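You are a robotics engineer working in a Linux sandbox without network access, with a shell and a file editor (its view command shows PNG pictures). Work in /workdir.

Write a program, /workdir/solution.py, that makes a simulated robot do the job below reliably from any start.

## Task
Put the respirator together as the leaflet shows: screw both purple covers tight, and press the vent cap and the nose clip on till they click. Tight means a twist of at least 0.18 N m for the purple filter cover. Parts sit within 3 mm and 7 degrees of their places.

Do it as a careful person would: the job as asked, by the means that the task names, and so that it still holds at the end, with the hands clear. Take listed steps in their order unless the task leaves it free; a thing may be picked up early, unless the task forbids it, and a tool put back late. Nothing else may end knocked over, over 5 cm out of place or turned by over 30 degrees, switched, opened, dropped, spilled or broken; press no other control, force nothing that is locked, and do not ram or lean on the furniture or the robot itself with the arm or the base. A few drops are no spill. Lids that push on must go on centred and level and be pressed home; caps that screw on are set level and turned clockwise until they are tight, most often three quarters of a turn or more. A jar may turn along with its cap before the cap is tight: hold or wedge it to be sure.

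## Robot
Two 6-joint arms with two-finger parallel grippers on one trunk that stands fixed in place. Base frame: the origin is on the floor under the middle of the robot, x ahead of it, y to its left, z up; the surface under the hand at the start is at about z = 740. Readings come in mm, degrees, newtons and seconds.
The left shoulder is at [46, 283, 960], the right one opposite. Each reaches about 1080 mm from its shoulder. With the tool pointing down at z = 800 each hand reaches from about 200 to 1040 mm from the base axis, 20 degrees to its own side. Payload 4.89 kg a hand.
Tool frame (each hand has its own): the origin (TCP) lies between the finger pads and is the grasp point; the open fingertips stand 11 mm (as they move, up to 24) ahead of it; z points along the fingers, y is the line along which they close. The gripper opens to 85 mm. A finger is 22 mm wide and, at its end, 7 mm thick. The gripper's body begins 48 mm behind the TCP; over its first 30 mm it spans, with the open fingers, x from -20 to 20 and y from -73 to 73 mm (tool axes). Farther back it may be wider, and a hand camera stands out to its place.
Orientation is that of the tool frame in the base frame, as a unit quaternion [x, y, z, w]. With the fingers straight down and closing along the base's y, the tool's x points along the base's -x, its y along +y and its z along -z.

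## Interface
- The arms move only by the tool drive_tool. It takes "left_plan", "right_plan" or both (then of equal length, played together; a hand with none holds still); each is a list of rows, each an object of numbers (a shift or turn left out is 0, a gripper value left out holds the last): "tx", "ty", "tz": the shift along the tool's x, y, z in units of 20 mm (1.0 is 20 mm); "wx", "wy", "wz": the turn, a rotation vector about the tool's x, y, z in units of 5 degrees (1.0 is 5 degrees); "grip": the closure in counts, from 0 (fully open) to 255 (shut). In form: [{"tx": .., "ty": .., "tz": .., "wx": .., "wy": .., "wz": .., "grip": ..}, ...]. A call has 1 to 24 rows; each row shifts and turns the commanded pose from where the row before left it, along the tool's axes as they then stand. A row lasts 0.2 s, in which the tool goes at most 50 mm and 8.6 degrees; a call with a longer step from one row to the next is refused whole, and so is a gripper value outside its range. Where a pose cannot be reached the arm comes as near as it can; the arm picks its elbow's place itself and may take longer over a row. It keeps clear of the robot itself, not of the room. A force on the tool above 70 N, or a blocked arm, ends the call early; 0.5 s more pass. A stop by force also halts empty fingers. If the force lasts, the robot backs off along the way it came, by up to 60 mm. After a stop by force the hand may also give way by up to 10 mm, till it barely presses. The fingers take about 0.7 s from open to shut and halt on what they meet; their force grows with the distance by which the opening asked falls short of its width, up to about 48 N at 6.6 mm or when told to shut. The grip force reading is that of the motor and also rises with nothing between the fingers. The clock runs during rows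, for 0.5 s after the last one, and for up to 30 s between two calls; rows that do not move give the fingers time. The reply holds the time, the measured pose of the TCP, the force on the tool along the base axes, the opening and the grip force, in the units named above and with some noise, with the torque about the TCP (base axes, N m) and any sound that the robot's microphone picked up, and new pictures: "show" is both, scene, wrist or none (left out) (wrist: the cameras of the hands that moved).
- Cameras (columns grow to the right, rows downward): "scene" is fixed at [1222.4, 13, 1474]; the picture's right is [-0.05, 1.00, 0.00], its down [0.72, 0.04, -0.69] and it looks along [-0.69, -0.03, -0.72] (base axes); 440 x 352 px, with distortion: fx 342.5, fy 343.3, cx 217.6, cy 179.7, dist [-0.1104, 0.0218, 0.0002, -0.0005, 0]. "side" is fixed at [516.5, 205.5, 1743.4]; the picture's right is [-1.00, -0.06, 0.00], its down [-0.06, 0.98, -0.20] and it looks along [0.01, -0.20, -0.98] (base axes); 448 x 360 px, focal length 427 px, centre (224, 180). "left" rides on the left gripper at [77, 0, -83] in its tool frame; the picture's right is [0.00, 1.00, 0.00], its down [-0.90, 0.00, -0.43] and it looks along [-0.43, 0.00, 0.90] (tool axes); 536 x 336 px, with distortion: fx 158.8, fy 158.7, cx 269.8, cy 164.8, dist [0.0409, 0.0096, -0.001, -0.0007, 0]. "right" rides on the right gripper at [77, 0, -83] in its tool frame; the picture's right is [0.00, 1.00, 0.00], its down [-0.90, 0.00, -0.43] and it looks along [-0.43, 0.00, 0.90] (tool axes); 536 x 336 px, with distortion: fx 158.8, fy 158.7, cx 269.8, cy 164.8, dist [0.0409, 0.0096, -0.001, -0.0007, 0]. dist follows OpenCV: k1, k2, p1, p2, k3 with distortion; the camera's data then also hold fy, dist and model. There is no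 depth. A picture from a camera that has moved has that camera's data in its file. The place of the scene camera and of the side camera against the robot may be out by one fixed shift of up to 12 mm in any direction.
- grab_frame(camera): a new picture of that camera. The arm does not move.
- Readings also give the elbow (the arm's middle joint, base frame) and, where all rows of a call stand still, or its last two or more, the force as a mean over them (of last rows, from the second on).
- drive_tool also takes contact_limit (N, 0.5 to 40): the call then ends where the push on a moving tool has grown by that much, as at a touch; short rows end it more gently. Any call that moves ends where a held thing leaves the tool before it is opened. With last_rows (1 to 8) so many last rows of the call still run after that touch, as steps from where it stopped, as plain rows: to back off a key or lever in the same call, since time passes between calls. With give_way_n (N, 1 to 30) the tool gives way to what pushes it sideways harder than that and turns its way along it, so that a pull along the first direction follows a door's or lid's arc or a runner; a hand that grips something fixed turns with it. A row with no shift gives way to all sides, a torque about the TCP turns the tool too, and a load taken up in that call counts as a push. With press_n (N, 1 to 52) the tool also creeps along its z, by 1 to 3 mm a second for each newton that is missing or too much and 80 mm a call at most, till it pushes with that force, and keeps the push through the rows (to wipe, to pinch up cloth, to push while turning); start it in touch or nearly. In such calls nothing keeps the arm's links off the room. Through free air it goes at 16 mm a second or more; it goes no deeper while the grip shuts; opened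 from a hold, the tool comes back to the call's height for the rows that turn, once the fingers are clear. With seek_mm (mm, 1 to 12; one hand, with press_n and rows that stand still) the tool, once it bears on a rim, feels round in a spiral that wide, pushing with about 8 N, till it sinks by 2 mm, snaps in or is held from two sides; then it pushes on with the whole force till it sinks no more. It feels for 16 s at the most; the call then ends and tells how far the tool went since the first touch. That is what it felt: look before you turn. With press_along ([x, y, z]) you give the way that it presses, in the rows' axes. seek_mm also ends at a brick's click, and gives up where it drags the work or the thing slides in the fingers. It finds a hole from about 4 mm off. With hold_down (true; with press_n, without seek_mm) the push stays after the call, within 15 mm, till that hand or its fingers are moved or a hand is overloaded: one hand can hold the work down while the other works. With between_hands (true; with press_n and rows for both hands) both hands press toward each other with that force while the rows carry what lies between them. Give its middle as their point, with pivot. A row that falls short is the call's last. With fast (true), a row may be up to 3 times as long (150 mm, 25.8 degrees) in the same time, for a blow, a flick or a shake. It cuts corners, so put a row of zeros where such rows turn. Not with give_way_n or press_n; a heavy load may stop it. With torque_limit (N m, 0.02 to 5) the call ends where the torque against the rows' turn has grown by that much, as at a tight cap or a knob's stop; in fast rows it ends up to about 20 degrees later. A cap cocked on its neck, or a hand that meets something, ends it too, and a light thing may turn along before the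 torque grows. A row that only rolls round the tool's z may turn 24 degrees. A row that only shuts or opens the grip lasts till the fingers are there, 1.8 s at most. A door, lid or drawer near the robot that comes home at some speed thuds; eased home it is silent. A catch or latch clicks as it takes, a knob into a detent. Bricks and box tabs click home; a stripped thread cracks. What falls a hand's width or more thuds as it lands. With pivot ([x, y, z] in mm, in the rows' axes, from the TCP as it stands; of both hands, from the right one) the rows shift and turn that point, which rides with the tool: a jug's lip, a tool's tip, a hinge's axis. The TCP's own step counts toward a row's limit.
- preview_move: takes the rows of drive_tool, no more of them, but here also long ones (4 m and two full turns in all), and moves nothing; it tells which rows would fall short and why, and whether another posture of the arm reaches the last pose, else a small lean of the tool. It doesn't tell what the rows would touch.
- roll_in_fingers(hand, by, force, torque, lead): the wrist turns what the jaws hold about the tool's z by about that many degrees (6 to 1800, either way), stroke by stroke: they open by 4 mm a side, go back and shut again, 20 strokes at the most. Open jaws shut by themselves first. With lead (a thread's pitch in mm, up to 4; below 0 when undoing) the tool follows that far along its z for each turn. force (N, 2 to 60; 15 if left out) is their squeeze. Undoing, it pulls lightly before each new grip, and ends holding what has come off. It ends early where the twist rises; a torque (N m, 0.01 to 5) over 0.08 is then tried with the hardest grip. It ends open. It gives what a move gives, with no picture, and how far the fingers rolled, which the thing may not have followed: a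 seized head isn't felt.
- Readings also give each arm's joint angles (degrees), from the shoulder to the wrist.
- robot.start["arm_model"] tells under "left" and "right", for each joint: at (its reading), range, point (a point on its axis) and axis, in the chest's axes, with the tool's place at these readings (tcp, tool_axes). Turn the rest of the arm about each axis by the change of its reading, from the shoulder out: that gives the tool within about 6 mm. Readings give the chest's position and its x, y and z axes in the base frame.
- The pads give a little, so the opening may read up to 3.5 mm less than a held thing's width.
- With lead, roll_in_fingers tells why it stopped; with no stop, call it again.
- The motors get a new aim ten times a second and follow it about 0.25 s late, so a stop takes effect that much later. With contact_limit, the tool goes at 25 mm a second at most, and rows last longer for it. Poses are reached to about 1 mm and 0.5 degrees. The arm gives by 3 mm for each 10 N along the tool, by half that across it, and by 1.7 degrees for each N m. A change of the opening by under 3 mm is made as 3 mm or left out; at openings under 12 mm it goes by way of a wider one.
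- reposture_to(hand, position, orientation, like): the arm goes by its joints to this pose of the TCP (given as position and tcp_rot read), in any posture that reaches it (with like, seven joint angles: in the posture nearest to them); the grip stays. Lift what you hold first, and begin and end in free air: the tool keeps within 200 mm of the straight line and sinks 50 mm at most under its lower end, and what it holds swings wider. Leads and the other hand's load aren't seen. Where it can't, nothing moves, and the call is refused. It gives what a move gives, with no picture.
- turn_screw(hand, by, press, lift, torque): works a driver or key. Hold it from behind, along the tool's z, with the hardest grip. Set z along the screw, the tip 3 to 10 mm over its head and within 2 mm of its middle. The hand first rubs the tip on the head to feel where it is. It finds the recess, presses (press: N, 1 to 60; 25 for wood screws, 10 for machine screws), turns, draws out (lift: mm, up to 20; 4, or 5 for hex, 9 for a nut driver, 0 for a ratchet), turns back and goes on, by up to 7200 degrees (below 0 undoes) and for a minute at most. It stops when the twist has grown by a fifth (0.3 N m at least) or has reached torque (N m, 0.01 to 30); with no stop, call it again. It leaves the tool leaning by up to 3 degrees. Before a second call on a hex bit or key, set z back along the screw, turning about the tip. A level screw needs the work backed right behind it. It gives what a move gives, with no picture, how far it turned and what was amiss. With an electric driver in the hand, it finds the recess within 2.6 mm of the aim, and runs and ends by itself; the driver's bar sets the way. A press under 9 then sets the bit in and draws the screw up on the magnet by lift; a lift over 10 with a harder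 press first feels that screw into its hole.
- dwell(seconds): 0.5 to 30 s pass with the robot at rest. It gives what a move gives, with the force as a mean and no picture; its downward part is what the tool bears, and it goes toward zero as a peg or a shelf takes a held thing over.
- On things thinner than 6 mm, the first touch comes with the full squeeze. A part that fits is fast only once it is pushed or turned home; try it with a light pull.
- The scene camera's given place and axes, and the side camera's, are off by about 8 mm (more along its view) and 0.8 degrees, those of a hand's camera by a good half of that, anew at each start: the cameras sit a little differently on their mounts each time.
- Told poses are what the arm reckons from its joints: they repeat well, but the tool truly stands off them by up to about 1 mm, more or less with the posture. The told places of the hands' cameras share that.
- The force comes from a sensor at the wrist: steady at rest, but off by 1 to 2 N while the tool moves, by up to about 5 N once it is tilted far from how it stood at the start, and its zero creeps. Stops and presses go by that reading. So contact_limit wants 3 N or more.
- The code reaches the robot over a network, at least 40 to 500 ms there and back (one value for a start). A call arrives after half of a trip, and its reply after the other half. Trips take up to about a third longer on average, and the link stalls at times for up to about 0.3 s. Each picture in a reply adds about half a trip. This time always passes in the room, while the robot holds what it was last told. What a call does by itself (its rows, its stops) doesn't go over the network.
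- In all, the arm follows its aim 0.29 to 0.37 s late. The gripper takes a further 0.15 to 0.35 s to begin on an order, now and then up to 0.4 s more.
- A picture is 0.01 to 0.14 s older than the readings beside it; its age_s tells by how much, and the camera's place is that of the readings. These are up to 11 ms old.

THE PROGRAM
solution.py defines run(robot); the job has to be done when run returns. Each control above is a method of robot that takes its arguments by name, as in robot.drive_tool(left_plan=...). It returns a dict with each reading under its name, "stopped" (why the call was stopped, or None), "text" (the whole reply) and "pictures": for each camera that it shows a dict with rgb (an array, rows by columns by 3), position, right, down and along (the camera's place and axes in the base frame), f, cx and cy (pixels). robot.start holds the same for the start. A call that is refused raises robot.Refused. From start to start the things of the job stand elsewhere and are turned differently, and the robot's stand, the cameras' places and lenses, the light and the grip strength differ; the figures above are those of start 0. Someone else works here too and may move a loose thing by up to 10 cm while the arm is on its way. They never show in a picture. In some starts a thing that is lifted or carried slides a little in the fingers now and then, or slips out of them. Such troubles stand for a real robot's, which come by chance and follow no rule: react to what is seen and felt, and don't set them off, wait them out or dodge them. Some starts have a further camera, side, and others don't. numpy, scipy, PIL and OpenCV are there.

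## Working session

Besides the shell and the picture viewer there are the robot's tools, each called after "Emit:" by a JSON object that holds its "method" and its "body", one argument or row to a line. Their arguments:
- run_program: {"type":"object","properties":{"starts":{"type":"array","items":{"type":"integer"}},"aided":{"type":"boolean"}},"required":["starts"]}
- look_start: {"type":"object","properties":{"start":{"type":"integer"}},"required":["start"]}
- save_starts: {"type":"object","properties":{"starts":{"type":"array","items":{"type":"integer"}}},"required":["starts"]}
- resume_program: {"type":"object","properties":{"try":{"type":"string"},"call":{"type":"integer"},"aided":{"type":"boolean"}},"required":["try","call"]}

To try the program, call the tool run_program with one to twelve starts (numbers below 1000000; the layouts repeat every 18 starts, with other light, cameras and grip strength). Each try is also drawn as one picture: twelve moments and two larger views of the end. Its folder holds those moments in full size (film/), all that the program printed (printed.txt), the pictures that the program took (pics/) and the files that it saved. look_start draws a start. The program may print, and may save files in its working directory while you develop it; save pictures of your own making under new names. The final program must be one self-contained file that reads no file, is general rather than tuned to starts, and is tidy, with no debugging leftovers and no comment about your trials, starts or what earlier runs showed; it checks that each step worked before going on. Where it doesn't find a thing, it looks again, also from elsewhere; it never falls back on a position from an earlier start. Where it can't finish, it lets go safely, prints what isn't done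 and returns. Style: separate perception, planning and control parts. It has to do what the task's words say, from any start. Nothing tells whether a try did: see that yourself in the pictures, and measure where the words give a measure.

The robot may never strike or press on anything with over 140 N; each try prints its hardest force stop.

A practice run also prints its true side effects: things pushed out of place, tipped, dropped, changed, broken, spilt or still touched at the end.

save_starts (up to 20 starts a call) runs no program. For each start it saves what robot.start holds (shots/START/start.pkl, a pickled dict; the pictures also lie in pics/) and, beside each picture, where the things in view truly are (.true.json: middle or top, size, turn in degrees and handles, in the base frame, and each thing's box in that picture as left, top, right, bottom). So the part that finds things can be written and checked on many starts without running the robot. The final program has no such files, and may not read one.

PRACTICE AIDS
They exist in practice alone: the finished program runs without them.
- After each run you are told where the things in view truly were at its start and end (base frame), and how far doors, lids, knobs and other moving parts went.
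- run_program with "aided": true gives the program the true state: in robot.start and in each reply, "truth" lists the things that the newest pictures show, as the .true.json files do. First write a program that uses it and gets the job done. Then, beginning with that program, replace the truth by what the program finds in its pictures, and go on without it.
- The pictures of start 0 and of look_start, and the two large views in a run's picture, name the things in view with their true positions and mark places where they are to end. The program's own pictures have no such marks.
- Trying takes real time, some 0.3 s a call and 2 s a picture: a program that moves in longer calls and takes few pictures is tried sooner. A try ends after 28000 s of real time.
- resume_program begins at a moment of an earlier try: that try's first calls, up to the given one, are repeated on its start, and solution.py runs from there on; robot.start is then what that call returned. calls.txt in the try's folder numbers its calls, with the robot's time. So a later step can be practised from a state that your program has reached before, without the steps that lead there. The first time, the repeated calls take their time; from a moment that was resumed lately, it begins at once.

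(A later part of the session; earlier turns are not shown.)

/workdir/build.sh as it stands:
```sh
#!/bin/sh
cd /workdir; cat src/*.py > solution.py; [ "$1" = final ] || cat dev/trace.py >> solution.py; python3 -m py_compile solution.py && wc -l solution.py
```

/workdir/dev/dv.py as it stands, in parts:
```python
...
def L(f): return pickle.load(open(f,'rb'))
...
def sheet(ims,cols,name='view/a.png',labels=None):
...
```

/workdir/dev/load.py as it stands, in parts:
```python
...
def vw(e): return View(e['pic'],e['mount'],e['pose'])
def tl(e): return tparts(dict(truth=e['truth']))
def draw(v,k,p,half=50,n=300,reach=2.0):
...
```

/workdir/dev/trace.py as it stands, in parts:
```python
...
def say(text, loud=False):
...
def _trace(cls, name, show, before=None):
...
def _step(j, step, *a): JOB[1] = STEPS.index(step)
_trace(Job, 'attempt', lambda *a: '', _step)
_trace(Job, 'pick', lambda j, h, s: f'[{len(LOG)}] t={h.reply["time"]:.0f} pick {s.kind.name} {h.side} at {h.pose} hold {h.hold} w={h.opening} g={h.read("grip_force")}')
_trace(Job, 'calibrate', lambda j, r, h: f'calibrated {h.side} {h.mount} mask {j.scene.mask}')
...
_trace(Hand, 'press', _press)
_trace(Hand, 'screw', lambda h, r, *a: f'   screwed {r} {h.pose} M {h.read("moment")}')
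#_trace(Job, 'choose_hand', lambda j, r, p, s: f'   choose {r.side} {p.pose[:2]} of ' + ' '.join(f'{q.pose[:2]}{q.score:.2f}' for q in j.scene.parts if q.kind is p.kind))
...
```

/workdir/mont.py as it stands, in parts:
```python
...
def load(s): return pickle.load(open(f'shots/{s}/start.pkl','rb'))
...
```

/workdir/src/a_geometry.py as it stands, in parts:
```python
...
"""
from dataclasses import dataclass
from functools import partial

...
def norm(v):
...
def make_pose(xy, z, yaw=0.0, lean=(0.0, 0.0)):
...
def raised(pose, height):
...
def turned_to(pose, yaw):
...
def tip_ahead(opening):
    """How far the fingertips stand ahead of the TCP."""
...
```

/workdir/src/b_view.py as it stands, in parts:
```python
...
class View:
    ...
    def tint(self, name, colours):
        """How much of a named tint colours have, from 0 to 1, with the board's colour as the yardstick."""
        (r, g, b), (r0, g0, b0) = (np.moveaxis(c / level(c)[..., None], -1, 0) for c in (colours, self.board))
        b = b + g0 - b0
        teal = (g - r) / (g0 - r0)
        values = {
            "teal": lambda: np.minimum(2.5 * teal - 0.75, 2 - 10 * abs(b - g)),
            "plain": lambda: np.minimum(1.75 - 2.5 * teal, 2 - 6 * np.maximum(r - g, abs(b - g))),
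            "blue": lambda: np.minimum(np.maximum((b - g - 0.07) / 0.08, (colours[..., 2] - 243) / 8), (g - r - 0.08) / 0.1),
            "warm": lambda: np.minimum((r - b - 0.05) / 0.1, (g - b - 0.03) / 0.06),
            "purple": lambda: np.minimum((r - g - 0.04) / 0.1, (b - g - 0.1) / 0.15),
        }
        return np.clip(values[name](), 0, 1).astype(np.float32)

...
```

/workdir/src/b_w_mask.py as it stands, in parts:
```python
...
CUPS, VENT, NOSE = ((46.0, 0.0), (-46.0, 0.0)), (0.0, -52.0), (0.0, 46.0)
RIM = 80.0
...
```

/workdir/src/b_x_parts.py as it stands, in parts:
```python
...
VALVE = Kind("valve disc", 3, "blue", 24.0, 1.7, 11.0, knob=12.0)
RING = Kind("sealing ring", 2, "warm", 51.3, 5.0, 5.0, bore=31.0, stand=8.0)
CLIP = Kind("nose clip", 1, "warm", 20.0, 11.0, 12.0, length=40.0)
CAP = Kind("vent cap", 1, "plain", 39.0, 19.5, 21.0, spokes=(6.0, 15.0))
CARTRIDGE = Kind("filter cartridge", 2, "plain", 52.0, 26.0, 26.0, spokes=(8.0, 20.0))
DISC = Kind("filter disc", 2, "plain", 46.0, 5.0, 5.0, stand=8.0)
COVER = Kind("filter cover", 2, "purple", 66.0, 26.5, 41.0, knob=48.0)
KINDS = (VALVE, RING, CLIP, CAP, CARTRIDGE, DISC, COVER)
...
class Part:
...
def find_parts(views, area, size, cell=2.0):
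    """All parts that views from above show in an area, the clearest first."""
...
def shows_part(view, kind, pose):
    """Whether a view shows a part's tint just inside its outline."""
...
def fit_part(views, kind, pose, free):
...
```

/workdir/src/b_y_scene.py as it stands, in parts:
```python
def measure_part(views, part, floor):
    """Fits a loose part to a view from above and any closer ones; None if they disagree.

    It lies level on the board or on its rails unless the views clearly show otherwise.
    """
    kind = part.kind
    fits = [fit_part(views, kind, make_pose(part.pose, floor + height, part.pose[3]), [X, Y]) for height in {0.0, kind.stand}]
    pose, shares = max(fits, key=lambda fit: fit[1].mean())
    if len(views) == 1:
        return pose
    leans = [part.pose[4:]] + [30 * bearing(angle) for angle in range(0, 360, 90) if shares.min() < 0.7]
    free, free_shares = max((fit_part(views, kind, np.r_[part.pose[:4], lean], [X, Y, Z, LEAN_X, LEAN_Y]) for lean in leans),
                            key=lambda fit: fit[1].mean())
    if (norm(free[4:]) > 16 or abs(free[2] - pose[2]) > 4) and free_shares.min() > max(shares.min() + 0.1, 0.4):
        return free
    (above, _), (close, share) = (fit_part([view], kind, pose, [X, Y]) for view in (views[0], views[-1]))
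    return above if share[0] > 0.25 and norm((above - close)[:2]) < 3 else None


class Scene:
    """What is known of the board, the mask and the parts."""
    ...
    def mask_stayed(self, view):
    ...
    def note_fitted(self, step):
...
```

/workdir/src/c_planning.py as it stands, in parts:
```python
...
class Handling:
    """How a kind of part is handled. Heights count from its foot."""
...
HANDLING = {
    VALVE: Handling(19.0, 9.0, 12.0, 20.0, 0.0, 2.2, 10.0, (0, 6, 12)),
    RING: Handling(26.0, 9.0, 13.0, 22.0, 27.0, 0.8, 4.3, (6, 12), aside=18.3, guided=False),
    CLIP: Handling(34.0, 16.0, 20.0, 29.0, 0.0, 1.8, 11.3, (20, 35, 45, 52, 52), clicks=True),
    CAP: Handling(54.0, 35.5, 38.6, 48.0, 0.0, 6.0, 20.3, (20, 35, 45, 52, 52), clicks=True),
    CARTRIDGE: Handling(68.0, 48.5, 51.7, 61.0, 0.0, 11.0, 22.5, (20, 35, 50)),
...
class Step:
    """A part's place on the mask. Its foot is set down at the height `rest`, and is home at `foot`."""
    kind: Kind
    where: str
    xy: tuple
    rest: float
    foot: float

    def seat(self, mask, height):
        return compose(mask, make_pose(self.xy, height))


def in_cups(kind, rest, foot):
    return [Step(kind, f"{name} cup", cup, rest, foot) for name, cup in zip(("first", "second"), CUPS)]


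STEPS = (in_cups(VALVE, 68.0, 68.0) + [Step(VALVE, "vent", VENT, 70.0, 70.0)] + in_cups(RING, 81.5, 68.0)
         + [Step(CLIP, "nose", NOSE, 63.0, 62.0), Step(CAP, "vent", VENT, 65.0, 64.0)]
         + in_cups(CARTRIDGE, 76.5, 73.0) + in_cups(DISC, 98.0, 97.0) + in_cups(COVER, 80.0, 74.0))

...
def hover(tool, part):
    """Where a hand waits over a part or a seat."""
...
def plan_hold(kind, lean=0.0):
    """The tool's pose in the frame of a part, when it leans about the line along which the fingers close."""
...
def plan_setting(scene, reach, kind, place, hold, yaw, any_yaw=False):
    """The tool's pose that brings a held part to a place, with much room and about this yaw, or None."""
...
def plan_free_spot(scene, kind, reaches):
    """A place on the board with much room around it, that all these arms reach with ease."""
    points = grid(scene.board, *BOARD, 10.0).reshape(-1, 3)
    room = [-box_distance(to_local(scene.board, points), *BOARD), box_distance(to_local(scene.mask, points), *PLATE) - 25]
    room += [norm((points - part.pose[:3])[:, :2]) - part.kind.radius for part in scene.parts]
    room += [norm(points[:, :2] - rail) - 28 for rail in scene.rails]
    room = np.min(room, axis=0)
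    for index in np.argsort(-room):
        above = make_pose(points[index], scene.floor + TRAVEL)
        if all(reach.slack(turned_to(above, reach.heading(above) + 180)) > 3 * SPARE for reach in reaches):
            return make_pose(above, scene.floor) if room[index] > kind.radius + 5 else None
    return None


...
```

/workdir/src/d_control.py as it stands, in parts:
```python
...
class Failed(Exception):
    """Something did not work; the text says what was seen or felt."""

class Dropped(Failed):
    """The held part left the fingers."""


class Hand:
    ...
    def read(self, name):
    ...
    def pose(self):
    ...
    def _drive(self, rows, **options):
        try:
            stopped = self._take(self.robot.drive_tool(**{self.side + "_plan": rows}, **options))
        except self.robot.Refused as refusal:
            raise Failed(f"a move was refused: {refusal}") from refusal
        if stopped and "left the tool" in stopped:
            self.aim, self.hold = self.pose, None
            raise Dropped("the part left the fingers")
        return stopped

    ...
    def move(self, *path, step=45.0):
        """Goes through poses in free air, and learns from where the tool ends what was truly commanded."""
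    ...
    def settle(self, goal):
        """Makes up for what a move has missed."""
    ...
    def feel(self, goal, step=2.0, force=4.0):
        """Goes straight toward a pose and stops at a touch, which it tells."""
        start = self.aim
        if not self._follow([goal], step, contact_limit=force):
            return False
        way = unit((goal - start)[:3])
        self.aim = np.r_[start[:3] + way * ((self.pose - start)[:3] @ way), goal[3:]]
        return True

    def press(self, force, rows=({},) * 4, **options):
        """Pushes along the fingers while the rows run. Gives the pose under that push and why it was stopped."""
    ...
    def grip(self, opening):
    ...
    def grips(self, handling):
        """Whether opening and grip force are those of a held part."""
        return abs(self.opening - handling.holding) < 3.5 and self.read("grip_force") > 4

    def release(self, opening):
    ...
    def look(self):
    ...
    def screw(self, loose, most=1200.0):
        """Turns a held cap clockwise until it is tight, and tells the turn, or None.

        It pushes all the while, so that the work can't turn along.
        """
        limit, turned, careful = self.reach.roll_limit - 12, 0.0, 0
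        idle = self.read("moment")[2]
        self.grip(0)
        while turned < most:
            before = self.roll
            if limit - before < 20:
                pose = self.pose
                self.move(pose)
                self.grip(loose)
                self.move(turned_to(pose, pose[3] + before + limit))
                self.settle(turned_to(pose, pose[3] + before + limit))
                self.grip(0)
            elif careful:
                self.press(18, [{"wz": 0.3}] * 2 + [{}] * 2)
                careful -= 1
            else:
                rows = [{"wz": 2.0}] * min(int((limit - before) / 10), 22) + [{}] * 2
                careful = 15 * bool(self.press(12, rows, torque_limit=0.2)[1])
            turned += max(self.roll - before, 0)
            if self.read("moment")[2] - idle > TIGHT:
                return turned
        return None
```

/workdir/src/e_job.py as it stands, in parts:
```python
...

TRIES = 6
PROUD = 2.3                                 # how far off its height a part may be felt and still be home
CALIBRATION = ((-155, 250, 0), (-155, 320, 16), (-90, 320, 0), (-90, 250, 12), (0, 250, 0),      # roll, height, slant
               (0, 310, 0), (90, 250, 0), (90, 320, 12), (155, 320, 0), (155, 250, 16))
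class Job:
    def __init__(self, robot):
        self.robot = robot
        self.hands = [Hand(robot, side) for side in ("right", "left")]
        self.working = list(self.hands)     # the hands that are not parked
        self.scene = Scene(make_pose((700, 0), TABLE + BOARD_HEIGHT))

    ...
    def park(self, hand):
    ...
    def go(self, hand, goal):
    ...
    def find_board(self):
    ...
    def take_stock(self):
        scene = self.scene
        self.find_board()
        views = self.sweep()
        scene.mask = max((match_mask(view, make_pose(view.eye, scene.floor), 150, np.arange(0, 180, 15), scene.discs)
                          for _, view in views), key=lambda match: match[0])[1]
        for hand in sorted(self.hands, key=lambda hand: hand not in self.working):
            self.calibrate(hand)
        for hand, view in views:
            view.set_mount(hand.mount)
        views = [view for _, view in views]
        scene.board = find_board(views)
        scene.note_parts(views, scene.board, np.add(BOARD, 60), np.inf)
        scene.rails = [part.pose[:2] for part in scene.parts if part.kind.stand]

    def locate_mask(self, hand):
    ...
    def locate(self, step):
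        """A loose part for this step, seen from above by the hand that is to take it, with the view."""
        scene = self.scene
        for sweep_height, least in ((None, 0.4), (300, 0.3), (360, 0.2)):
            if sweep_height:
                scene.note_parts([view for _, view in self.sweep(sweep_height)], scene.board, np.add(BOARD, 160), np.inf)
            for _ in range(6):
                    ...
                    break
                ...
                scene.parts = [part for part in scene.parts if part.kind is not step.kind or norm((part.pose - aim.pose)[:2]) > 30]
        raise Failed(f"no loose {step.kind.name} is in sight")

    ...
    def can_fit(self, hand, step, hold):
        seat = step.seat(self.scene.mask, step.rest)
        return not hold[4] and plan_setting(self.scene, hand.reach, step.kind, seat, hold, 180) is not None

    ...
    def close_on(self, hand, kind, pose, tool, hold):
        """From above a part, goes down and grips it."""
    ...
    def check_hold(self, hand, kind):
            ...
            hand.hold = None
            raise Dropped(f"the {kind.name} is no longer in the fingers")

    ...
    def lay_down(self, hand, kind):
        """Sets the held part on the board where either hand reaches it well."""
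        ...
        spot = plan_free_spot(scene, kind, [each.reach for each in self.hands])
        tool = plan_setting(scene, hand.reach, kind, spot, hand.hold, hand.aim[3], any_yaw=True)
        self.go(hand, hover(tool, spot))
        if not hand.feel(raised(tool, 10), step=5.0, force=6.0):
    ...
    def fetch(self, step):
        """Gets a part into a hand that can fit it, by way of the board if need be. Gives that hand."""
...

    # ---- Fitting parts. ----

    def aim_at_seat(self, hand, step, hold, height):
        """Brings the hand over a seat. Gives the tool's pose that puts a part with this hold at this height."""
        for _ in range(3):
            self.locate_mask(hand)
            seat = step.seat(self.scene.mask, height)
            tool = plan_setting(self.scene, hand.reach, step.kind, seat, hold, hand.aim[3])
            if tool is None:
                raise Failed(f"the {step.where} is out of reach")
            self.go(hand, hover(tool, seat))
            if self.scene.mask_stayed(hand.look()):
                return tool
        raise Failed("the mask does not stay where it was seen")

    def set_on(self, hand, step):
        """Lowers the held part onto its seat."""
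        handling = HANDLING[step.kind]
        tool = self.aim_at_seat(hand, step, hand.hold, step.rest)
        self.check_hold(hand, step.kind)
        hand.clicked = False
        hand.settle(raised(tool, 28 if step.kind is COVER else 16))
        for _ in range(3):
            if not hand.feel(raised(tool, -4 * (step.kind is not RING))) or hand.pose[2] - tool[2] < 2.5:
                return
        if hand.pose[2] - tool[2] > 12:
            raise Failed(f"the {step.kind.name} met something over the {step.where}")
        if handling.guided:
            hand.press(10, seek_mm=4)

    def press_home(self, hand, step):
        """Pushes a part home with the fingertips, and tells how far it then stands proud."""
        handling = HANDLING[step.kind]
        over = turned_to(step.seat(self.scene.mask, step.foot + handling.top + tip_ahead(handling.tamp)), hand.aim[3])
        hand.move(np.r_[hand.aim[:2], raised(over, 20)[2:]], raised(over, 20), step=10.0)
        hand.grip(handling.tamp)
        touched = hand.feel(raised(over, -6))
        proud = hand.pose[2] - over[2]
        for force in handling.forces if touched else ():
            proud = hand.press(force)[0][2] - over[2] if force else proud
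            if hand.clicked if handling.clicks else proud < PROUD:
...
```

```bash
cd /workdir; python3 - <<'E'
import glob,re,collections,numpy as np
P=collections.defaultdict(list); C=collections.defaultdict(list); S=[]
for f in sorted(glob.glob('runs/019*/trace.txt')+glob.glob('runs/022*/trace.txt')):
    k=None
    for l in open(f):
        m=re.search(r'pick (\w+ \w+)',l)
        if m: k=m.group(1)
        m=re.search(r'proud (\S+) clicked (\w+)',l)
        if m: P[k].append(float(m.group(1))); C[k].append(m.group(2)=='True')
        m=re.search(r'screwed (\S+) .* M \[(.*)\]',l)
        if m: S.append((m.group(1)[:5],m.group(2).split()[-1]))
for k in P: print(k,len(P[k]),np.percentile(P[k],[0,5,50,95,100]).round(1),sum(C[k]))
print(S)
E
grep -h "heard" runs/019*/trace.txt runs/022*/trace.txt | sed 's/.*\[\(.*\)\].* at .*/\1/' | sed 's/[0-9.]\+/N/g' | sort | uniq -c | sort -rn | head; grep -h seek runs/019*/trace.txt runs/022*/trace.txt | wc -l; ls view keep
```

```text
valve disc 70 [-2.3 -2.1  0.2  1.   1.8] 0
sealing ring 42 [-3.  -2.2  0.3  1.5  1.8] 0
nose clip 20 [-1.2 -1.  -0.   0.4  0.8] 20
vent cap 20 [-1.3 -1.2 -0.4  0.4  1. ] 20
filter cartridge 40 [-5.7 -5.3 -2.8  1.1  1.3] 0
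filter disc 40 [-2.8 -0.8 -0.2  0.9  2.4] 0
filter cover 40 [-2.4 -1.5 -0.4  0.3  1.1] 0
[('732.7', '0.5'), ('738.6', '0.5'), ('744.9', '0.6'), ('727.9', '0.5'), ('731.0', '0.5'), ('736.8', '0.5'), ('732.3', '0.5'), ('727.9', '0.5'), ('1056.', '0.5'), ('732.0', '0.5'), ('731.4', '0.5'), ('736.1', '0.6'), ('728.8', '0.6'), ('737.1', '0.6'), ('740.5', '0.5'), ('734.9', '0.4'), ('731.1', '0.5'), ('731.0', '0.6'), ('734.7', '0.5'), ('735.3', '0.4'), ('750.2', '0.5'), ('731.4', '0.6'), ('738.0', '0.4'), ('729.5', '0.5'), ('731.3', '0.4'), ('739.1', '0.6'), ('729.0', '0.5'), ('737.7', '0.6'), ('738.0', '0.5'), ('737.5', '0.4'), ('729.9', '0.7'), ('731.2', '0.5'), ('737.2', '0.5'), ('738.2', '0.4'), ('729.1', '0.5'), ('731.6', '0.7'), ('738.7', '0.4'), ('728.8', '0.5'), ('728.1', '0.6'), ('731.9', '0.5')]
     40 'heard: snap'
      1 'heard: thud'
15
keep:
src_017
src_022

view:
a.png
all_left_0.png
all_left_1.png
all_right_0.png
all_right_1.png
all_scene_0.png
all_scene_1.png
all_side_0.png
all_side_1.png
b.png
c.png
d.png
leaf_0.png
leaf_1.png
leaf_2.png
leaf_all.png
s0_left.png
s0_right.png
s0_scene.png
s0_side.png
```

View /workdir/view/leaf_all.png

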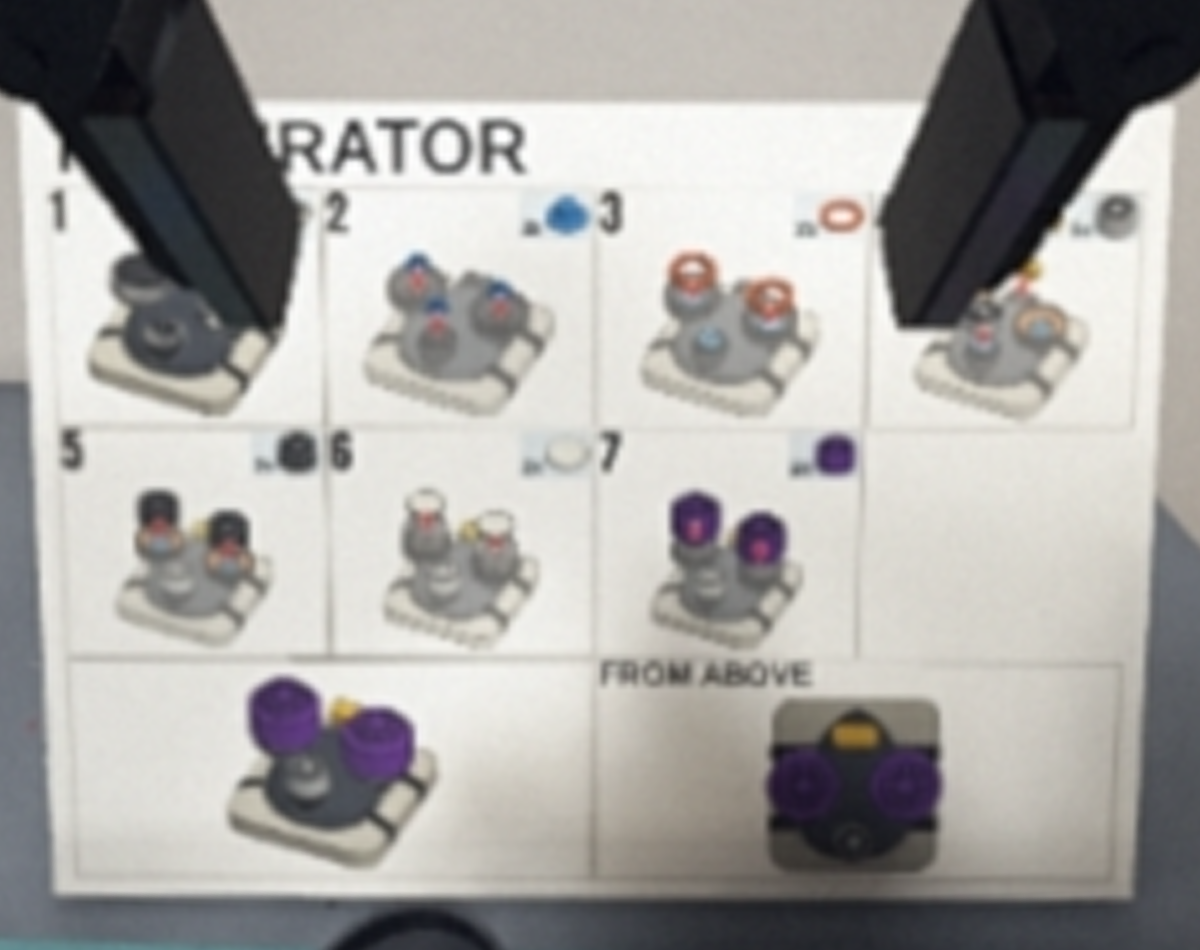

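```bash
cd /workdir; grep -l "screwed 1056" runs/019*/trace.txt runs/022*/trace.txt; f=$(grep -l "screwed 1056" runs/019*/trace.txt runs/022*/trace.txt); grep -B8 -A4 "screwed 1056" $f | cut -c1-160; for f in runs/022*/trace.txt; do echo $f $(grep -A8 "pick filter cartridge" $f | grep -o "proud [-0-9.]*\|pick filter [a-z]*" | tr '\n' ' '); done
```

```text
runs/019_start13/trace.txt
[70] t=610 pick filter disc right at [433.5 -31.2 829.1 135.1   0.3   0. ] hold [-0.   0.  22.1  0.   0.   0. ] w=46.0 g=18.3
   aim [710.6  68.9 868.6 134.7  -0.   -0. ]
      feel True [0.  0.1 5.7] F [0.4 0.  1.8]
   proud 0.1 clicked False
[74] t=651 pick filter cover right at [517.4 -74.  828.1 134.7  -0.    0.3] hold [-0.  -0.  29.3  0.   0.   0. ] w=65.1 g=19.0
   aim [645.7 134.3 858.3 134.7  -0.   -0. ]
      feel True [ 0.2 -0.5  5.7] F [0.1 0.  1.7]
     * 759.7 [] stopped in row 3 (right hand): the torque grew by the amount asked; the commanded pose is now the measured one at [643.9, 135.2, 853.9]
   screwed 1056.0999999999997 [644.2 135.4 853.8 360.3   0.5   0.1] M [-0.1 -0.1  0.5]
   proud -2.4 clicked False
[78] t=808 pick filter cover left at [944.3 197.7 828.9 155.2   3.7  -1.4] hold [ 1.   0.  30.1  0.  -4.   0. ] w=65.5 g=19.2
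      feel False [ 0.3 -0.1 -0.6] F [ 0.3 -0.2 -0.1]
      feel True [ 0.4 -0.3  4.3] F [ 0.5 -0.2  0.7]
runs/022_start13/trace.txt
runs/022_start14/trace.txt
runs/022_start15/trace.txt pick filter cartridge proud 0.1 pick filter cartridge proud 1.0 pick filter disc proud -0.3 pick filter disc
runs/022_start17/trace.txt pick filter cartridge proud 0.7 pick filter cartridge proud -1.5 pick filter disc proud -0.5 pick filter disc
runs/022_start20/trace.txt pick filter cartridge proud 1.3 pick filter cartridge proud -0.3 pick filter disc
runs/022_start22/trace.txt pick filter cartridge proud -1.5 pick filter cartridge proud 1.1 pick filter disc proud 0.3 pick filter disc
runs/022_start23/trace.txt pick filter cartridge proud 0.3 pick filter cartridge proud 0.7 pick filter disc proud -0.5 pick filter disc
runs/022_start25/trace.txt pick filter cartridge proud 1.0 pick filter cartridge proud 0.1 pick filter disc proud 0.4 pick filter disc
runs/022_start29/trace.txt pick filter cartridge proud -0.6 pick filter cartridge proud 0.3 pick filter disc proud -0.2 pick filter disc
runs/022_start30/trace.txt
runs/022_start33/trace.txt pick filter cartridge proud 1.1 pick filter cartridge proud -1.2 pick filter disc proud -0.1 pick filter disc
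runs/022_start34/trace.txt pick filter cartridge proud -3.0 pick filter cartridge proud -0.2 pick filter disc
```

```bash
cd /workdir; grep -n '!approach' runs/022*/trace.txt runs/019*/trace.txt | cut -c1-140; python3 - <<'E'
exec(open('dev/load.py').read())
ims=[]
for f in sorted(glob.glob('runs/022*/data.pkl')):
    d=L(f); log=d['log']
    for i,e in enumerate(log):
        if e['tag']=='approach' and log[i-1]['tag']=='locate':
            k=STEPS[e['step']].kind; v0,v1=vw(log[i-1]),vw(e)
            ts=[t for kk,t in tl(e) if kk is k]
            if not ts: continue
            t=min(ts,key=lambda t:norm(np.array(t['centre'][:2])-e['pose'][:2]))
            t0=min([t_ for kk,t_ in tl(log[i-1]) if kk is k],key=lambda t:norm(np.array(t['centre'][:2])-e['pose'][:2]))
            p=Part(k,make_pose(t0['centre'],749+k.stand,t0['yaw']))
            p.pose=measure_part([v0],p,749); r=measure_part([v0,v1],p,749)
            if r is None:
                (a,sa),(c,sc)=(fit_part([v],k,p.pose,[X,Y]) for v in (v0,v1))
                print(f[5:17],i,k.name,'moved',np.array(t['centre'])-t0['centre'],'tilt',t['tilt'],'above',a[:2]-t['centre'][:2],sa,'close',c[:2]-t['centre'][:2],sc)
                ims+= [draw(v0,k,a,50,200),draw(v1,k,c,70,200)]
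sheet(ims,8)
E
```

```text
022_start15/ 29 valve disc moved [-52. -60.   0.] tilt 0 above [51.28 59.55] [1.] close [51.29 59.54] [0.]
022_start34/ 86 filter cover moved [ 10. -57.   0.] tilt 0 above [-8.55 58.1 ] [0.77] close [-5.17 58.71] [0.1]
```

View /workdir/view/a.png

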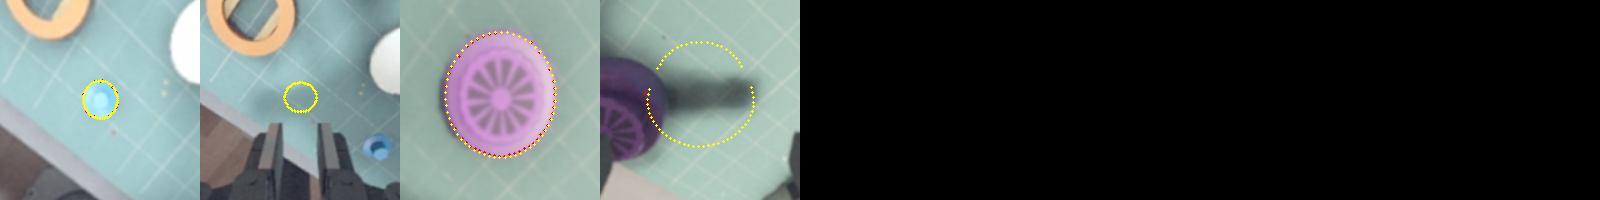

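```bash
cd /workdir; grep -n '!' runs/022_start29/trace.txt | cut -c1-140; cat runs/022_start29/printed.txt | cut -c1-600; python3 - <<'E'
exec(open('dev/load.py').read())
d=L('runs/022_start29/data.pkl'); log=d['log']
print([(i,e['tag'],e['step']) for i,e in enumerate(log) if e['step']>=11])
E
```

```text
55:  !pick: Failed the filter cover is not where it was seen
62:  !pick: Failed the filter cover is not where it was seen
63:  !pick: Failed the filter cover is not where it was seen
last step 12 cpu 54 pics 101 | s11[87] !pick: Failed the filter cover is not where it was seen | s12[94] !pick: Failed the filter cover is not where it was seen | s12[96] !pick: Failed the filter cover is not where it was seen
[(83, 'locate', 11), (84, 'approach', 11), (85, 'locate', 11), (86, 'approach', 11), (87, 'locate', 11), (88, 'approach', 11), (89, 'locate_mask', 11), (90, 'aim_at_seat', 11), (91, 'locate_mask', 11), (92, 'locate', 12), (93, 'approach', 12), (94, 'locate', 12), (95, 'approach', 12), (96, 'locate', 12), (97, 'approach', 12), (98, 'locate_mask', 12), (99, 'aim_at_seat', 12), (100, 'locate_mask', 12)]
```

```bash
cd /workdir; python3 - <<'E'
exec(open('dev/load.py').read())
d=L('runs/022_start29/data.pkl'); log=d['log']; ims=[]
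for i in (84,86,88,93,95,97):
    e=log[i]; k=COVER; v0,v1=vw(log[i-1]),vw(e)
    t=min([t for kk,t in tl(e) if kk is k],key=lambda t:norm(np.array(t['centre'][:2])-e['pose'][:2]))
    ps=[p for p in find_parts([v0],make_pose(t['centre'],749),(100,100)) if p.kind is k]
    p=ps[0]; r0=p.pose[:2]-t['centre'][:2]
    p.pose=measure_part([v0],p,749); r=measure_part([v0,v1],p,749)
    (a,sa),(c,sc)=(fit_part([v],k,p.pose,[X,Y]) for v in (v0,v1))
    print(i,r is None,t['centre'],'rough',r0,'above',a[:2]-t['centre'][:2],sa,'close',c[:2]-t['centre'][:2],sc,e['pose'])
    ims+= [draw(v0,k,a,50,260),draw(v1,k,c,70,260)]
sheet(ims,6)
E
```

```text
84 False [907.0, 60.0, 769.0] rough [2. 0.] above [ 1.57 -0.12] [0.88] close [1.85 0.08] [0.42] [908.2   61.2  829.5  285.04   1.15  -3.77]
86 False [621.0, -216.0, 769.0] rough [0. 0.] above [ 1.3  -0.56] [0.65] close [ 5.62 -0.65] [0.33] [ 622.8  -216.7   828.6   175.19    0.11   -0.  ]
88 False [598.0, -342.0, 769.0] rough [0. 0.] above [ 1.03 -0.44] [0.95] close [0.9 0.1] [0.32] [ 598.5  -341.8   828.8   174.73   -0.     -0.  ]
93 False [621.0, -216.0, 769.0] rough [0. 0.] above [ 0.04 -0.96] [0.65] close [ 0.55 -0.17] [0.33] [ 621.1  -216.9   828.3    85.06   -0.01   -0.32]
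95 False [621.0, -216.0, 769.0] rough [0. 0.] above [ 1.18 -1.01] [0.62] close [ 0.29 -0.44] [0.27] [ 622.   -217.4   828.5    85.06    0.01    0.16]
97 False [621.0, -216.0, 769.0] rough [0. 0.] above [ 0.33 -0.95] [0.55] close [ 1.08 -0.11] [0.3] [ 621.3  -217.4   828.2    85.06    0.01    0.16]
```

View /workdir/view/a.png

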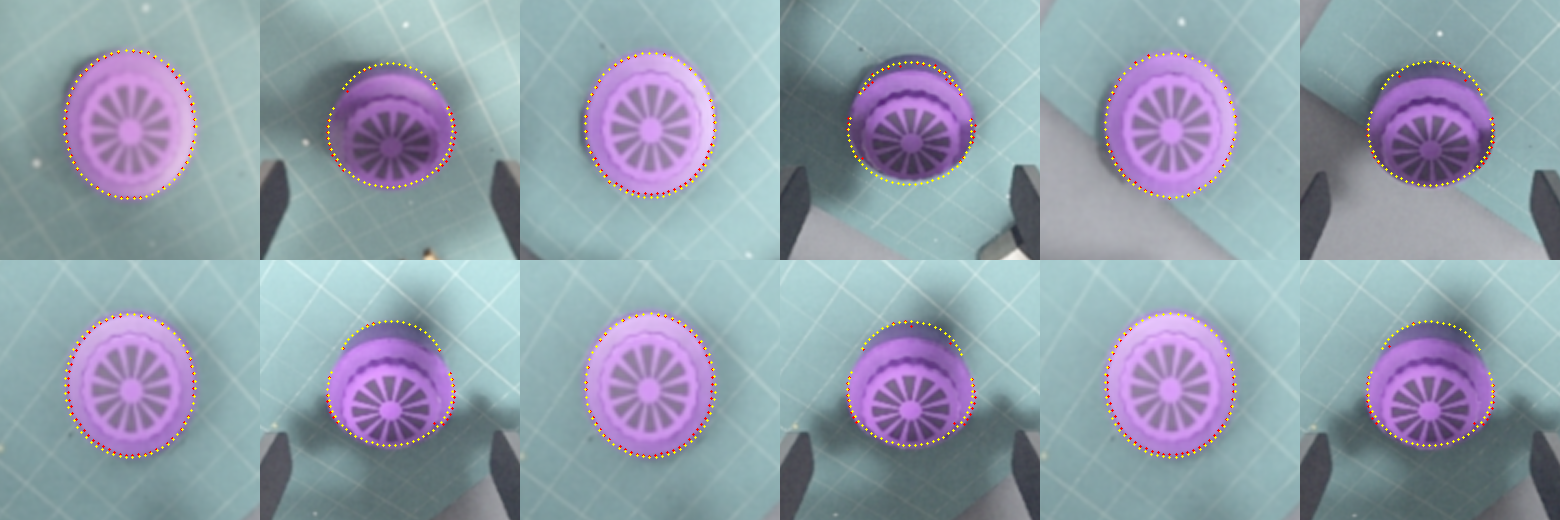

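```bash
cd /workdir; cat > dev/t_close.py <<'E'
exec(open('dev/load.py').read())
res={}
for f in sorted(sum([glob.glob(a+'/data.pkl') for a in sys.argv[2:]],[])):
    d=L(f); log=d['log']
    for i,e in enumerate(log):
        if e['tag']=='approach' and log[i-1]['tag']=='locate' and e['truth']:
            k=STEPS[e['step']].kind
            if sys.argv[1] not in k.name and sys.argv[1]!='all': continue
            v0,v1=vw(log[i-1]),vw(e)
            ts=[t for kk,t in tl(e) if kk is k]
            if not ts: continue
            t=min(ts,key=lambda t:norm(np.array(t['centre'][:2])-e['pose'][:2]))
            if t['tilt']>5 or norm(np.array(t['centre'][:2])-e['pose'][:2])>35: continue
            p=make_pose(t['centre'],t['foot_top_z'][0]>753 and 757 or 749,t['yaw'])
            a,sa=fit_part([v0],k,p,[X,Y]); c,sc=fit_part([v1],k,a,[X,Y])
            res.setdefault(k.name,[]).append((norm(a[:2]-t['centre'][:2]),sa[0],norm((a-c)[:2]),sc[0]))
for k,v in res.items():
    v=np.array(v); print(k,len(v),'err',np.percentile(v[:,0],[50,95,100]),'share',np.percentile(v[:,1],[0,5,50]),'diff',np.percentile(v[:,2],[50,95,100]),'close share',np.percentile(v[:,3],[0,5,50]))
E
python3 dev/t_close.py all "runs/022*"; sed -i 's|"purple": lambda: np.minimum((r - g - 0.04) / 0.1, (b - g - 0.1) / 0.15)|"purple": lambda: np.minimum((r - g + 0.04) / 0.1, (b - g - 0.1) / 0.15)|' src/b_view.py; python3 dev/t_close.py cover "runs/022*"; python3 dev/t_close.py cover "runs/019*"
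```

```text
valve disc 36 err [0.9  1.42 1.8 ] share [0.93 0.98 1.  ] diff [0.45 0.91 0.97] close share [0.73 0.73 0.83]
sealing ring 35 err [0.93 1.44 1.54] share [0.95 0.95 1.  ] diff [0.54 0.83 1.04] close share [0.65 0.69 0.8 ]
nose clip 9 err [1.05 1.38 1.47] share [1. 1. 1.] diff [0.54 0.75 0.8 ] close share [0.93 0.94 0.98]
vent cap 11 err [0.84 1.22 1.37] share [0.93 0.96 1.  ] diff [0.33 0.73 0.81] close share [0.63 0.68 0.93]
filter cartridge 18 err [0.74 1.23 1.41] share [0.9  0.94 1.  ] diff [0.71 1.46 1.48] close share [0.4  0.48 0.69]
filter disc 18 err [0.86 1.49 1.88] share [1. 1. 1.] diff [0.58 1.11 1.12] close share [0.62 0.69 0.74]
filter cover 25 err [1.16 1.85 2.5 ] share [0.52 0.52 0.75] diff [0.85 2.16 4.3 ] close share [0.25 0.27 0.4 ]
filter cover 25 err [1.16 1.84 2.5 ] share [0.52 0.52 0.75] diff [0.94 1.5  3.38] close share [0.33 0.4  0.48]
filter cover 28 err [1.13 2.13 2.48] share [0.58 0.71 0.88] diff [0.93 1.34 1.35] close share [0.33 0.35 0.53]
```

```bash
cd /workdir; python3 - <<'E'
exec(open('dev/load.py').read())
from dataclasses import replace
S=[]
for f in sorted(glob.glob('runs/022*/data.pkl')+glob.glob('runs/019*/data.pkl')):
    d=L(f); log=d['log']
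    for i,e in enumerate(log):
        if e['tag']=='approach' and log[i-1]['tag']=='locate' and e['truth'] and e['step']>=11:
            t=min([t for kk,t in tl(e) if kk is COVER],key=lambda t:norm(np.array(t['centre'][:2])-e['pose'][:2]))
            if norm(np.array(t['centre'][:2])-e['pose'][:2])<10: S.append((vw(log[i-1]),vw(e),t))
for w,fz in ((66,26.5),(65,26.5),(64.3,26.5),(65,24),(66,22),(65,28)):
    k=replace(COVER,width=w,face=fz); r=[]
    for v0,v1,t in S:
        p=make_pose(np.array(t['centre'][:2])+[1,-1],749)
        a,sa=fit_part([v0],k,p,[X,Y]); c,sc=fit_part([v1],k,a,[X,Y])
        r.append((norm(a[:2]-t['centre'][:2]),sa[0],norm((a-c)[:2]),sc[0]))
    v=np.array(r); print(w,fz,len(v),'err',np.percentile(v[:,0],[50,95,100]),'share',np.percentile(v[:,1],[0,5,50]),'diff',np.percentile(v[:,2],[50,95,100]),'close share',np.percentile(v[:,3],[0,5,50]))
E
```

```text
66 26.5 53 err [1.15 2.02 2.53] share [0.52 0.57 0.83] diff [0.91 1.43 2.45] close share [0.32 0.37 0.5 ]
65 26.5 53 err [0.96 1.92 2.49] share [0.48 0.61 0.98] diff [0.92 2.02 4.25] close share [0.23 0.29 0.42]
64.3 26.5 53 err [0.92 2.03 2.14] share [0.43 0.46 0.88] diff [1.19 2.25 3.16] close share [0.25 0.28 0.38]
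65 24 53 err [0.91 2.07 2.23] share [0.42 0.45 0.88] diff [0.89 2.39 3.21] close share [0.18 0.26 0.38]
66 22 53 err [1.01 2.03 2.67] share [0.47 0.54 0.97] diff [0.64 2.43 3.29] close share [0.2  0.27 0.4 ]
65 28 53 err [0.99 1.87 2.43] share [0.57 0.73 0.97] diff [1.01 1.68 1.91] close share [0.28 0.33 0.48]
```

```bash
cd /workdir; python3 - <<'E'
def sub(p,*pairs):
    s=open(p).read()
    for a,b in pairs:
        assert s.count(a)==1,(p,a,s.count(a))
        s=s.replace(a,b)
    open(p,'w').write(s)
sub('src/a_geometry.py',("from dataclasses import dataclass\n","from contextlib import suppress\nfrom dataclasses import dataclass\n"))
sub('src/b_x_parts.py',('66.0, 26.5, 41.0','65.4, 28.0, 41.0'))
sub('src/b_y_scene.py',('share[0] > 0.25 and norm((above - close)[:2]) < 3 else','share[0] > 0.2 and norm((above - close)[:2]) < 3.5 else'))
sub('src/c_planning.py',
 ("RING: Handling(26.0, 9.0, 13.0, 22.0, 27.0, 0.8, 4.3, (6, 12), aside=18.3,","RING: Handling(26.0, 8.0, 12.0, 22.0, 27.0, 0.8, 4.3, (6, 12), aside=19.2,"),
 ('''Its foot is set down at the height `rest`, and is home at `foot`."""''','''Its foot is lowered to the height `low` at most, and is home at `foot`."""'''),
 ("    rest: float\n","    low: float\n"),
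 ('''def in_cups(kind, rest, foot):
    return [Step(kind, f"{name} cup", cup, rest, foot)''','''def in_cups(kind, low, foot):
    return [Step(kind, f"{name} cup", cup, low, foot)'''),
 ('''STEPS = (in_cups(VALVE, 68.0, 68.0) + [Step(VALVE, "vent", VENT, 70.0, 70.0)] + in_cups(RING, 81.5, 68.0)
         + [Step(CLIP, "nose", NOSE, 63.0, 62.0), Step(CAP, "vent", VENT, 65.0, 64.0)]
         + in_cups(CARTRIDGE, 76.5, 73.0) + in_cups(DISC, 98.0, 97.0) + in_cups(COVER, 80.0, 74.0))''',
 '''STEPS = (in_cups(VALVE, 64.0, 68.0) + [Step(VALVE, "vent", VENT, 66.0, 70.0)] + in_cups(RING, RIM, 68.0)
         + [Step(CLIP, "nose", NOSE, 59.0, 62.0), Step(CAP, "vent", VENT, 61.0, 64.0)]
         + in_cups(CARTRIDGE, 72.5, 73.0) + in_cups(DISC, 94.0, 97.0) + in_cups(COVER, 76.0, 74.0))'''),
 ('''that all these arms reach with ease."""''','''that all these arms reach with ease, or None."""'''),
)
sub('src/d_control.py',
 ('''class Dropped(Failed):
    """The held part left the fingers."""
''','''class Lost(Failed):
    """The part is no longer in the fingers or on its seat."""


class Missing(Failed):
    """The whole board has been searched for a part in vain."""
'''),
 ('raise Dropped("the part left the fingers")','raise Lost("the part left the fingers")'),
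 ('''until it is tight, and tells the turn, or None.''','''until it is tight, and tells whether it got so.'''),
 ('''                return turned
        return None''','''                return True
        return False'''),
 ('< 3.5 and self.read("grip_force") > 4','< 2.5 and self.read("grip_force") > 4'),
)
s=open('src/e_job.py').read()
s=s[:s.index('    # ---- Fitting parts. ----')]+'''    # ---- Fitting parts. ----

    def aim_at_seat(self, hand, step, hold, height):
        """Brings the hand over a seat. Gives the tool's pose that puts a part with this hold at this height."""
        for _ in range(3):
            self.locate_mask(hand)
            seat = step.seat(self.scene.mask, height)
            tool = plan_setting(self.scene, hand.reach, step.kind, seat, hold, hand.aim[3])
            if tool is None:
                raise Failed(f"the {step.where} is out of reach")
            self.go(hand, raised(hover(tool, seat), 4))
            if self.scene.mask_stayed(hand.look()):
                return tool
        raise Failed("the mask does not stay where it was seen")

    def set_on(self, hand, step):
        """Lowers the held part onto its seat."""
        tool = self.aim_at_seat(hand, step, hand.hold, step.low)
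        self.check_hold(hand, step.kind)
        hand.clicked = False
        hand.settle(raised(tool, 32 if step.kind is COVER else 20))
        if all(hand.feel(tool) and hand.pose[2] - tool[2] > 6.5 for _ in range(3)):
            if hand.pose[2] - tool[2] > 16:
                raise Failed(f"the {step.kind.name} met something over the {step.where}")
            if HANDLING[step.kind].guided:
                hand.press(10, seek_mm=4)
        self.fitter = hand

    def set_anew(self, hand, step):
        """Grips a part that has not gone home and tries it with a light pull; if it comes off, sets it on again."""
        hold = plan_hold(step.kind)
        tool = self.aim_at_seat(hand, step, hold, step.foot)
        proud = self.press_home(hand, step)
        place, tool = step.seat(self.scene.mask, step.foot + max(proud, 0)), raised(tool, max(proud, 0))
        hand.grip(HANDLING[step.kind].loose)
        hand.move(hover(tool, place))
        self.close_on(hand, step.kind, place, tool, hold)
        if hand.feel(raised(tool, 25)):
            hand.move(tool)
            hand.clicked = True
        else:
            self.fitter = None
            self.set_on(hand, step)

    def press_home(self, hand, step):
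        """Pushes a part home with the fingertips, and tells how far it then stands proud."""
        handling = HANDLING[step.kind]
        over = turned_to(step.seat(self.scene.mask, step.foot + handling.top + tip_ahead(handling.tamp)), hand.aim[3])
        hand.move(np.r_[hand.aim[:2], raised(over, 20)[2:]], raised(over, 20), step=10.0)
        hand.grip(handling.tamp)
        touched = hand.feel(raised(over, -6))
        proud = hand.pose[2] - over[2]
        for force in handling.forces if touched else ():
            proud = hand.press(force)[0][2] - over[2] if force else proud
            if hand.clicked if handling.clicks else proud < FLUSH:
                break
        hand.move(raised(over, 30), step=10.0)
        if proud < -SUNK:
            raise Lost(f"the {step.kind.name} is not felt on the {step.where}")
        return proud

    def make_fast(self, hand, step):
        """Screws or presses the part on the seat home, and checks it by touch, sound and sight."""
        kind, handling = step.kind, HANDLING[step.kind]
        tight = True
        if kind is COVER:
            tight = hand.screw(handling.loose)
            hand.move(hand.pose)
        hand.release(handling.loose)
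        proud = self.press_home(hand, step)
        if not shows_part(self.locate_mask(hand), kind, step.seat(self.scene.mask, step.foot + max(proud, 0))):
            raise Lost(f"the {kind.name} is not seen on the {step.where}")
        if proud > PROUD:
            raise Failed(f"the {kind.name} stands {proud:.0f} mm proud")
        if not tight:
            raise Failed(f"the {kind.name} does not get tight")
        if handling.clicks and not hand.clicked:
            raise Failed(f"the {kind.name} has not clicked")

    def attempt(self, step):
        if self.fitter:
            self.set_anew(self.fitter, step)
        else:
            self.set_on(self.fetch(step), step)
        self.make_fast(self.fitter, step)
        self.fitter = None
        self.scene.note_fitted(step)

    def recover(self, step, trouble):
        """Empties the hands after a trouble; a part that is on its seat stays there."""
        if isinstance(trouble, Lost):
            self.fitter = None
            self.scene.parts.append(Part(step.kind, make_pose(self.working[0].aim, self.scene.floor)))
        for hand in self.hands:
            if hand is self.fitter and hand.hold is not None:
                hand.release(HANDLING[step.kind].loose)
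            elif hand.hold is not None:
                with suppress(Lost):
                    self.lay_down(hand, step.kind)

    # ---- The whole job. ----

    def prepare(self):
        for tries_left in reversed(range(3)):
            try:
                return self.take_stock()
            except Failed:
                if not tries_left:
                    raise

    def fit(self, step):
        for tries_left in reversed(range(TRIES)):
            try:
                return self.attempt(step)
            except Failed as trouble:
                self.recover(step, trouble)
                if not tries_left or isinstance(trouble, Missing):
                    raise

    def withdraw(self):
        """Sets down whatever is still held, right where the hand is, and takes both hands away."""
        for hand in self.hands:
            with suppress(Failed):
                if hand.hold is not None:
                    hand.feel(np.r_[hand.aim[:2], self.scene.floor + 20, hand.aim[3:]], step=5.0)
                    hand.release(min(hand.opening + 12, 85))
                self.park(hand)

    def run(self):
        steps = list(STEPS)
        try:
            self.prepare()
            while steps:
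                self.fit(steps[0])
                steps.pop(0)
        except Failed as trouble:
            print(f"Stopped: {trouble}. Not done: " + ", ".join(f"{step.kind.name} ({step.where})" for step in steps) + ".")
        finally:
            self.withdraw()


def run(robot):
    Job(robot).run()
'''
open('src/e_job.py','w').write(s)
sub('src/e_job.py',
 ('''TRIES = 6
PROUD = 2.3                                 # how far off its height a part may be felt and still be home
''','''TRIES = 8
FLUSH = 2.3                                 # a part that is felt higher over its place than this is pushed harder;
PROUD = 3.3                                 # higher than this, it isn't home;
SUNK = 4.5                                  # and where nothing is felt down to this depth, it isn't there
'''),
 ('''        self.scene = Scene(make''','''        self.fitter = None                  # the hand that has set the present part on its seat
        self.scene = Scene(make'''),
 ("scene.board = find_board(views)\n","board = find_board(views)\n        scene.board = scene.board if board is None else board\n"),
 ('raise Failed(f"no loose {step.kind.name} is in sight")','raise Missing(f"no loose {step.kind.name} is in sight")'),
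 ('step.seat(self.scene.mask, step.rest)\n        return','step.seat(self.scene.mask, step.low + 4)\n        return'),
 ('raise Dropped(f"the {kind.name} is no','raise Lost(f"the {kind.name} is no'),
 ('''        tool = plan_setting(scene, hand.reach, kind, spot, hand.hold, hand.aim[3], any_yaw=True)
''','''        tool = None if spot is None else plan_setting(scene, hand.reach, kind, spot, hand.hold, hand.aim[3], any_yaw=True)
        if tool is None:
            raise Failed(f"there is no free place for the {kind.name}")
'''),
)
sub('dev/trace.py',("f'   screwed {r} {h.pose}","f'   screwed {r} t={h.reply[\"time\"]} {h.pose}"),
 ("_trace(Job, 'attempt', lambda *a: '', _step)","_trace(Job, 'attempt', lambda *a: '', _step)\n_trace(Job, 'set_anew', lambda j, r, h, s: say('   set anew, fitter %s' % h.clicked, True))"))
E
./build.sh; python3 dev/t_close.py cover "runs/022*"; grep -n "rest\b" src/*.py
```

```text
1367 solution.py
filter cover 25 err [1.09 1.75 2.41] share [0.57 0.64 0.85] diff [1.11 1.5  1.65] close share [0.32 0.42 0.52]
src/b_x_parts.py:77:    """All parts that views from above show in an area, the clearest first."""
src/d_control.py:136:    def rest(self):
src/d_control.py:140:        self.rest()
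```

```bash
cd /workdir; sed -i 's/self.go(hand, raised(hover(tool, seat), 4))/self.go(hand, hover(tool, seat))/; s/step.low + 4)/step.low)/' src/e_job.py; ./build.sh
```

```text
1367 solution.py
```

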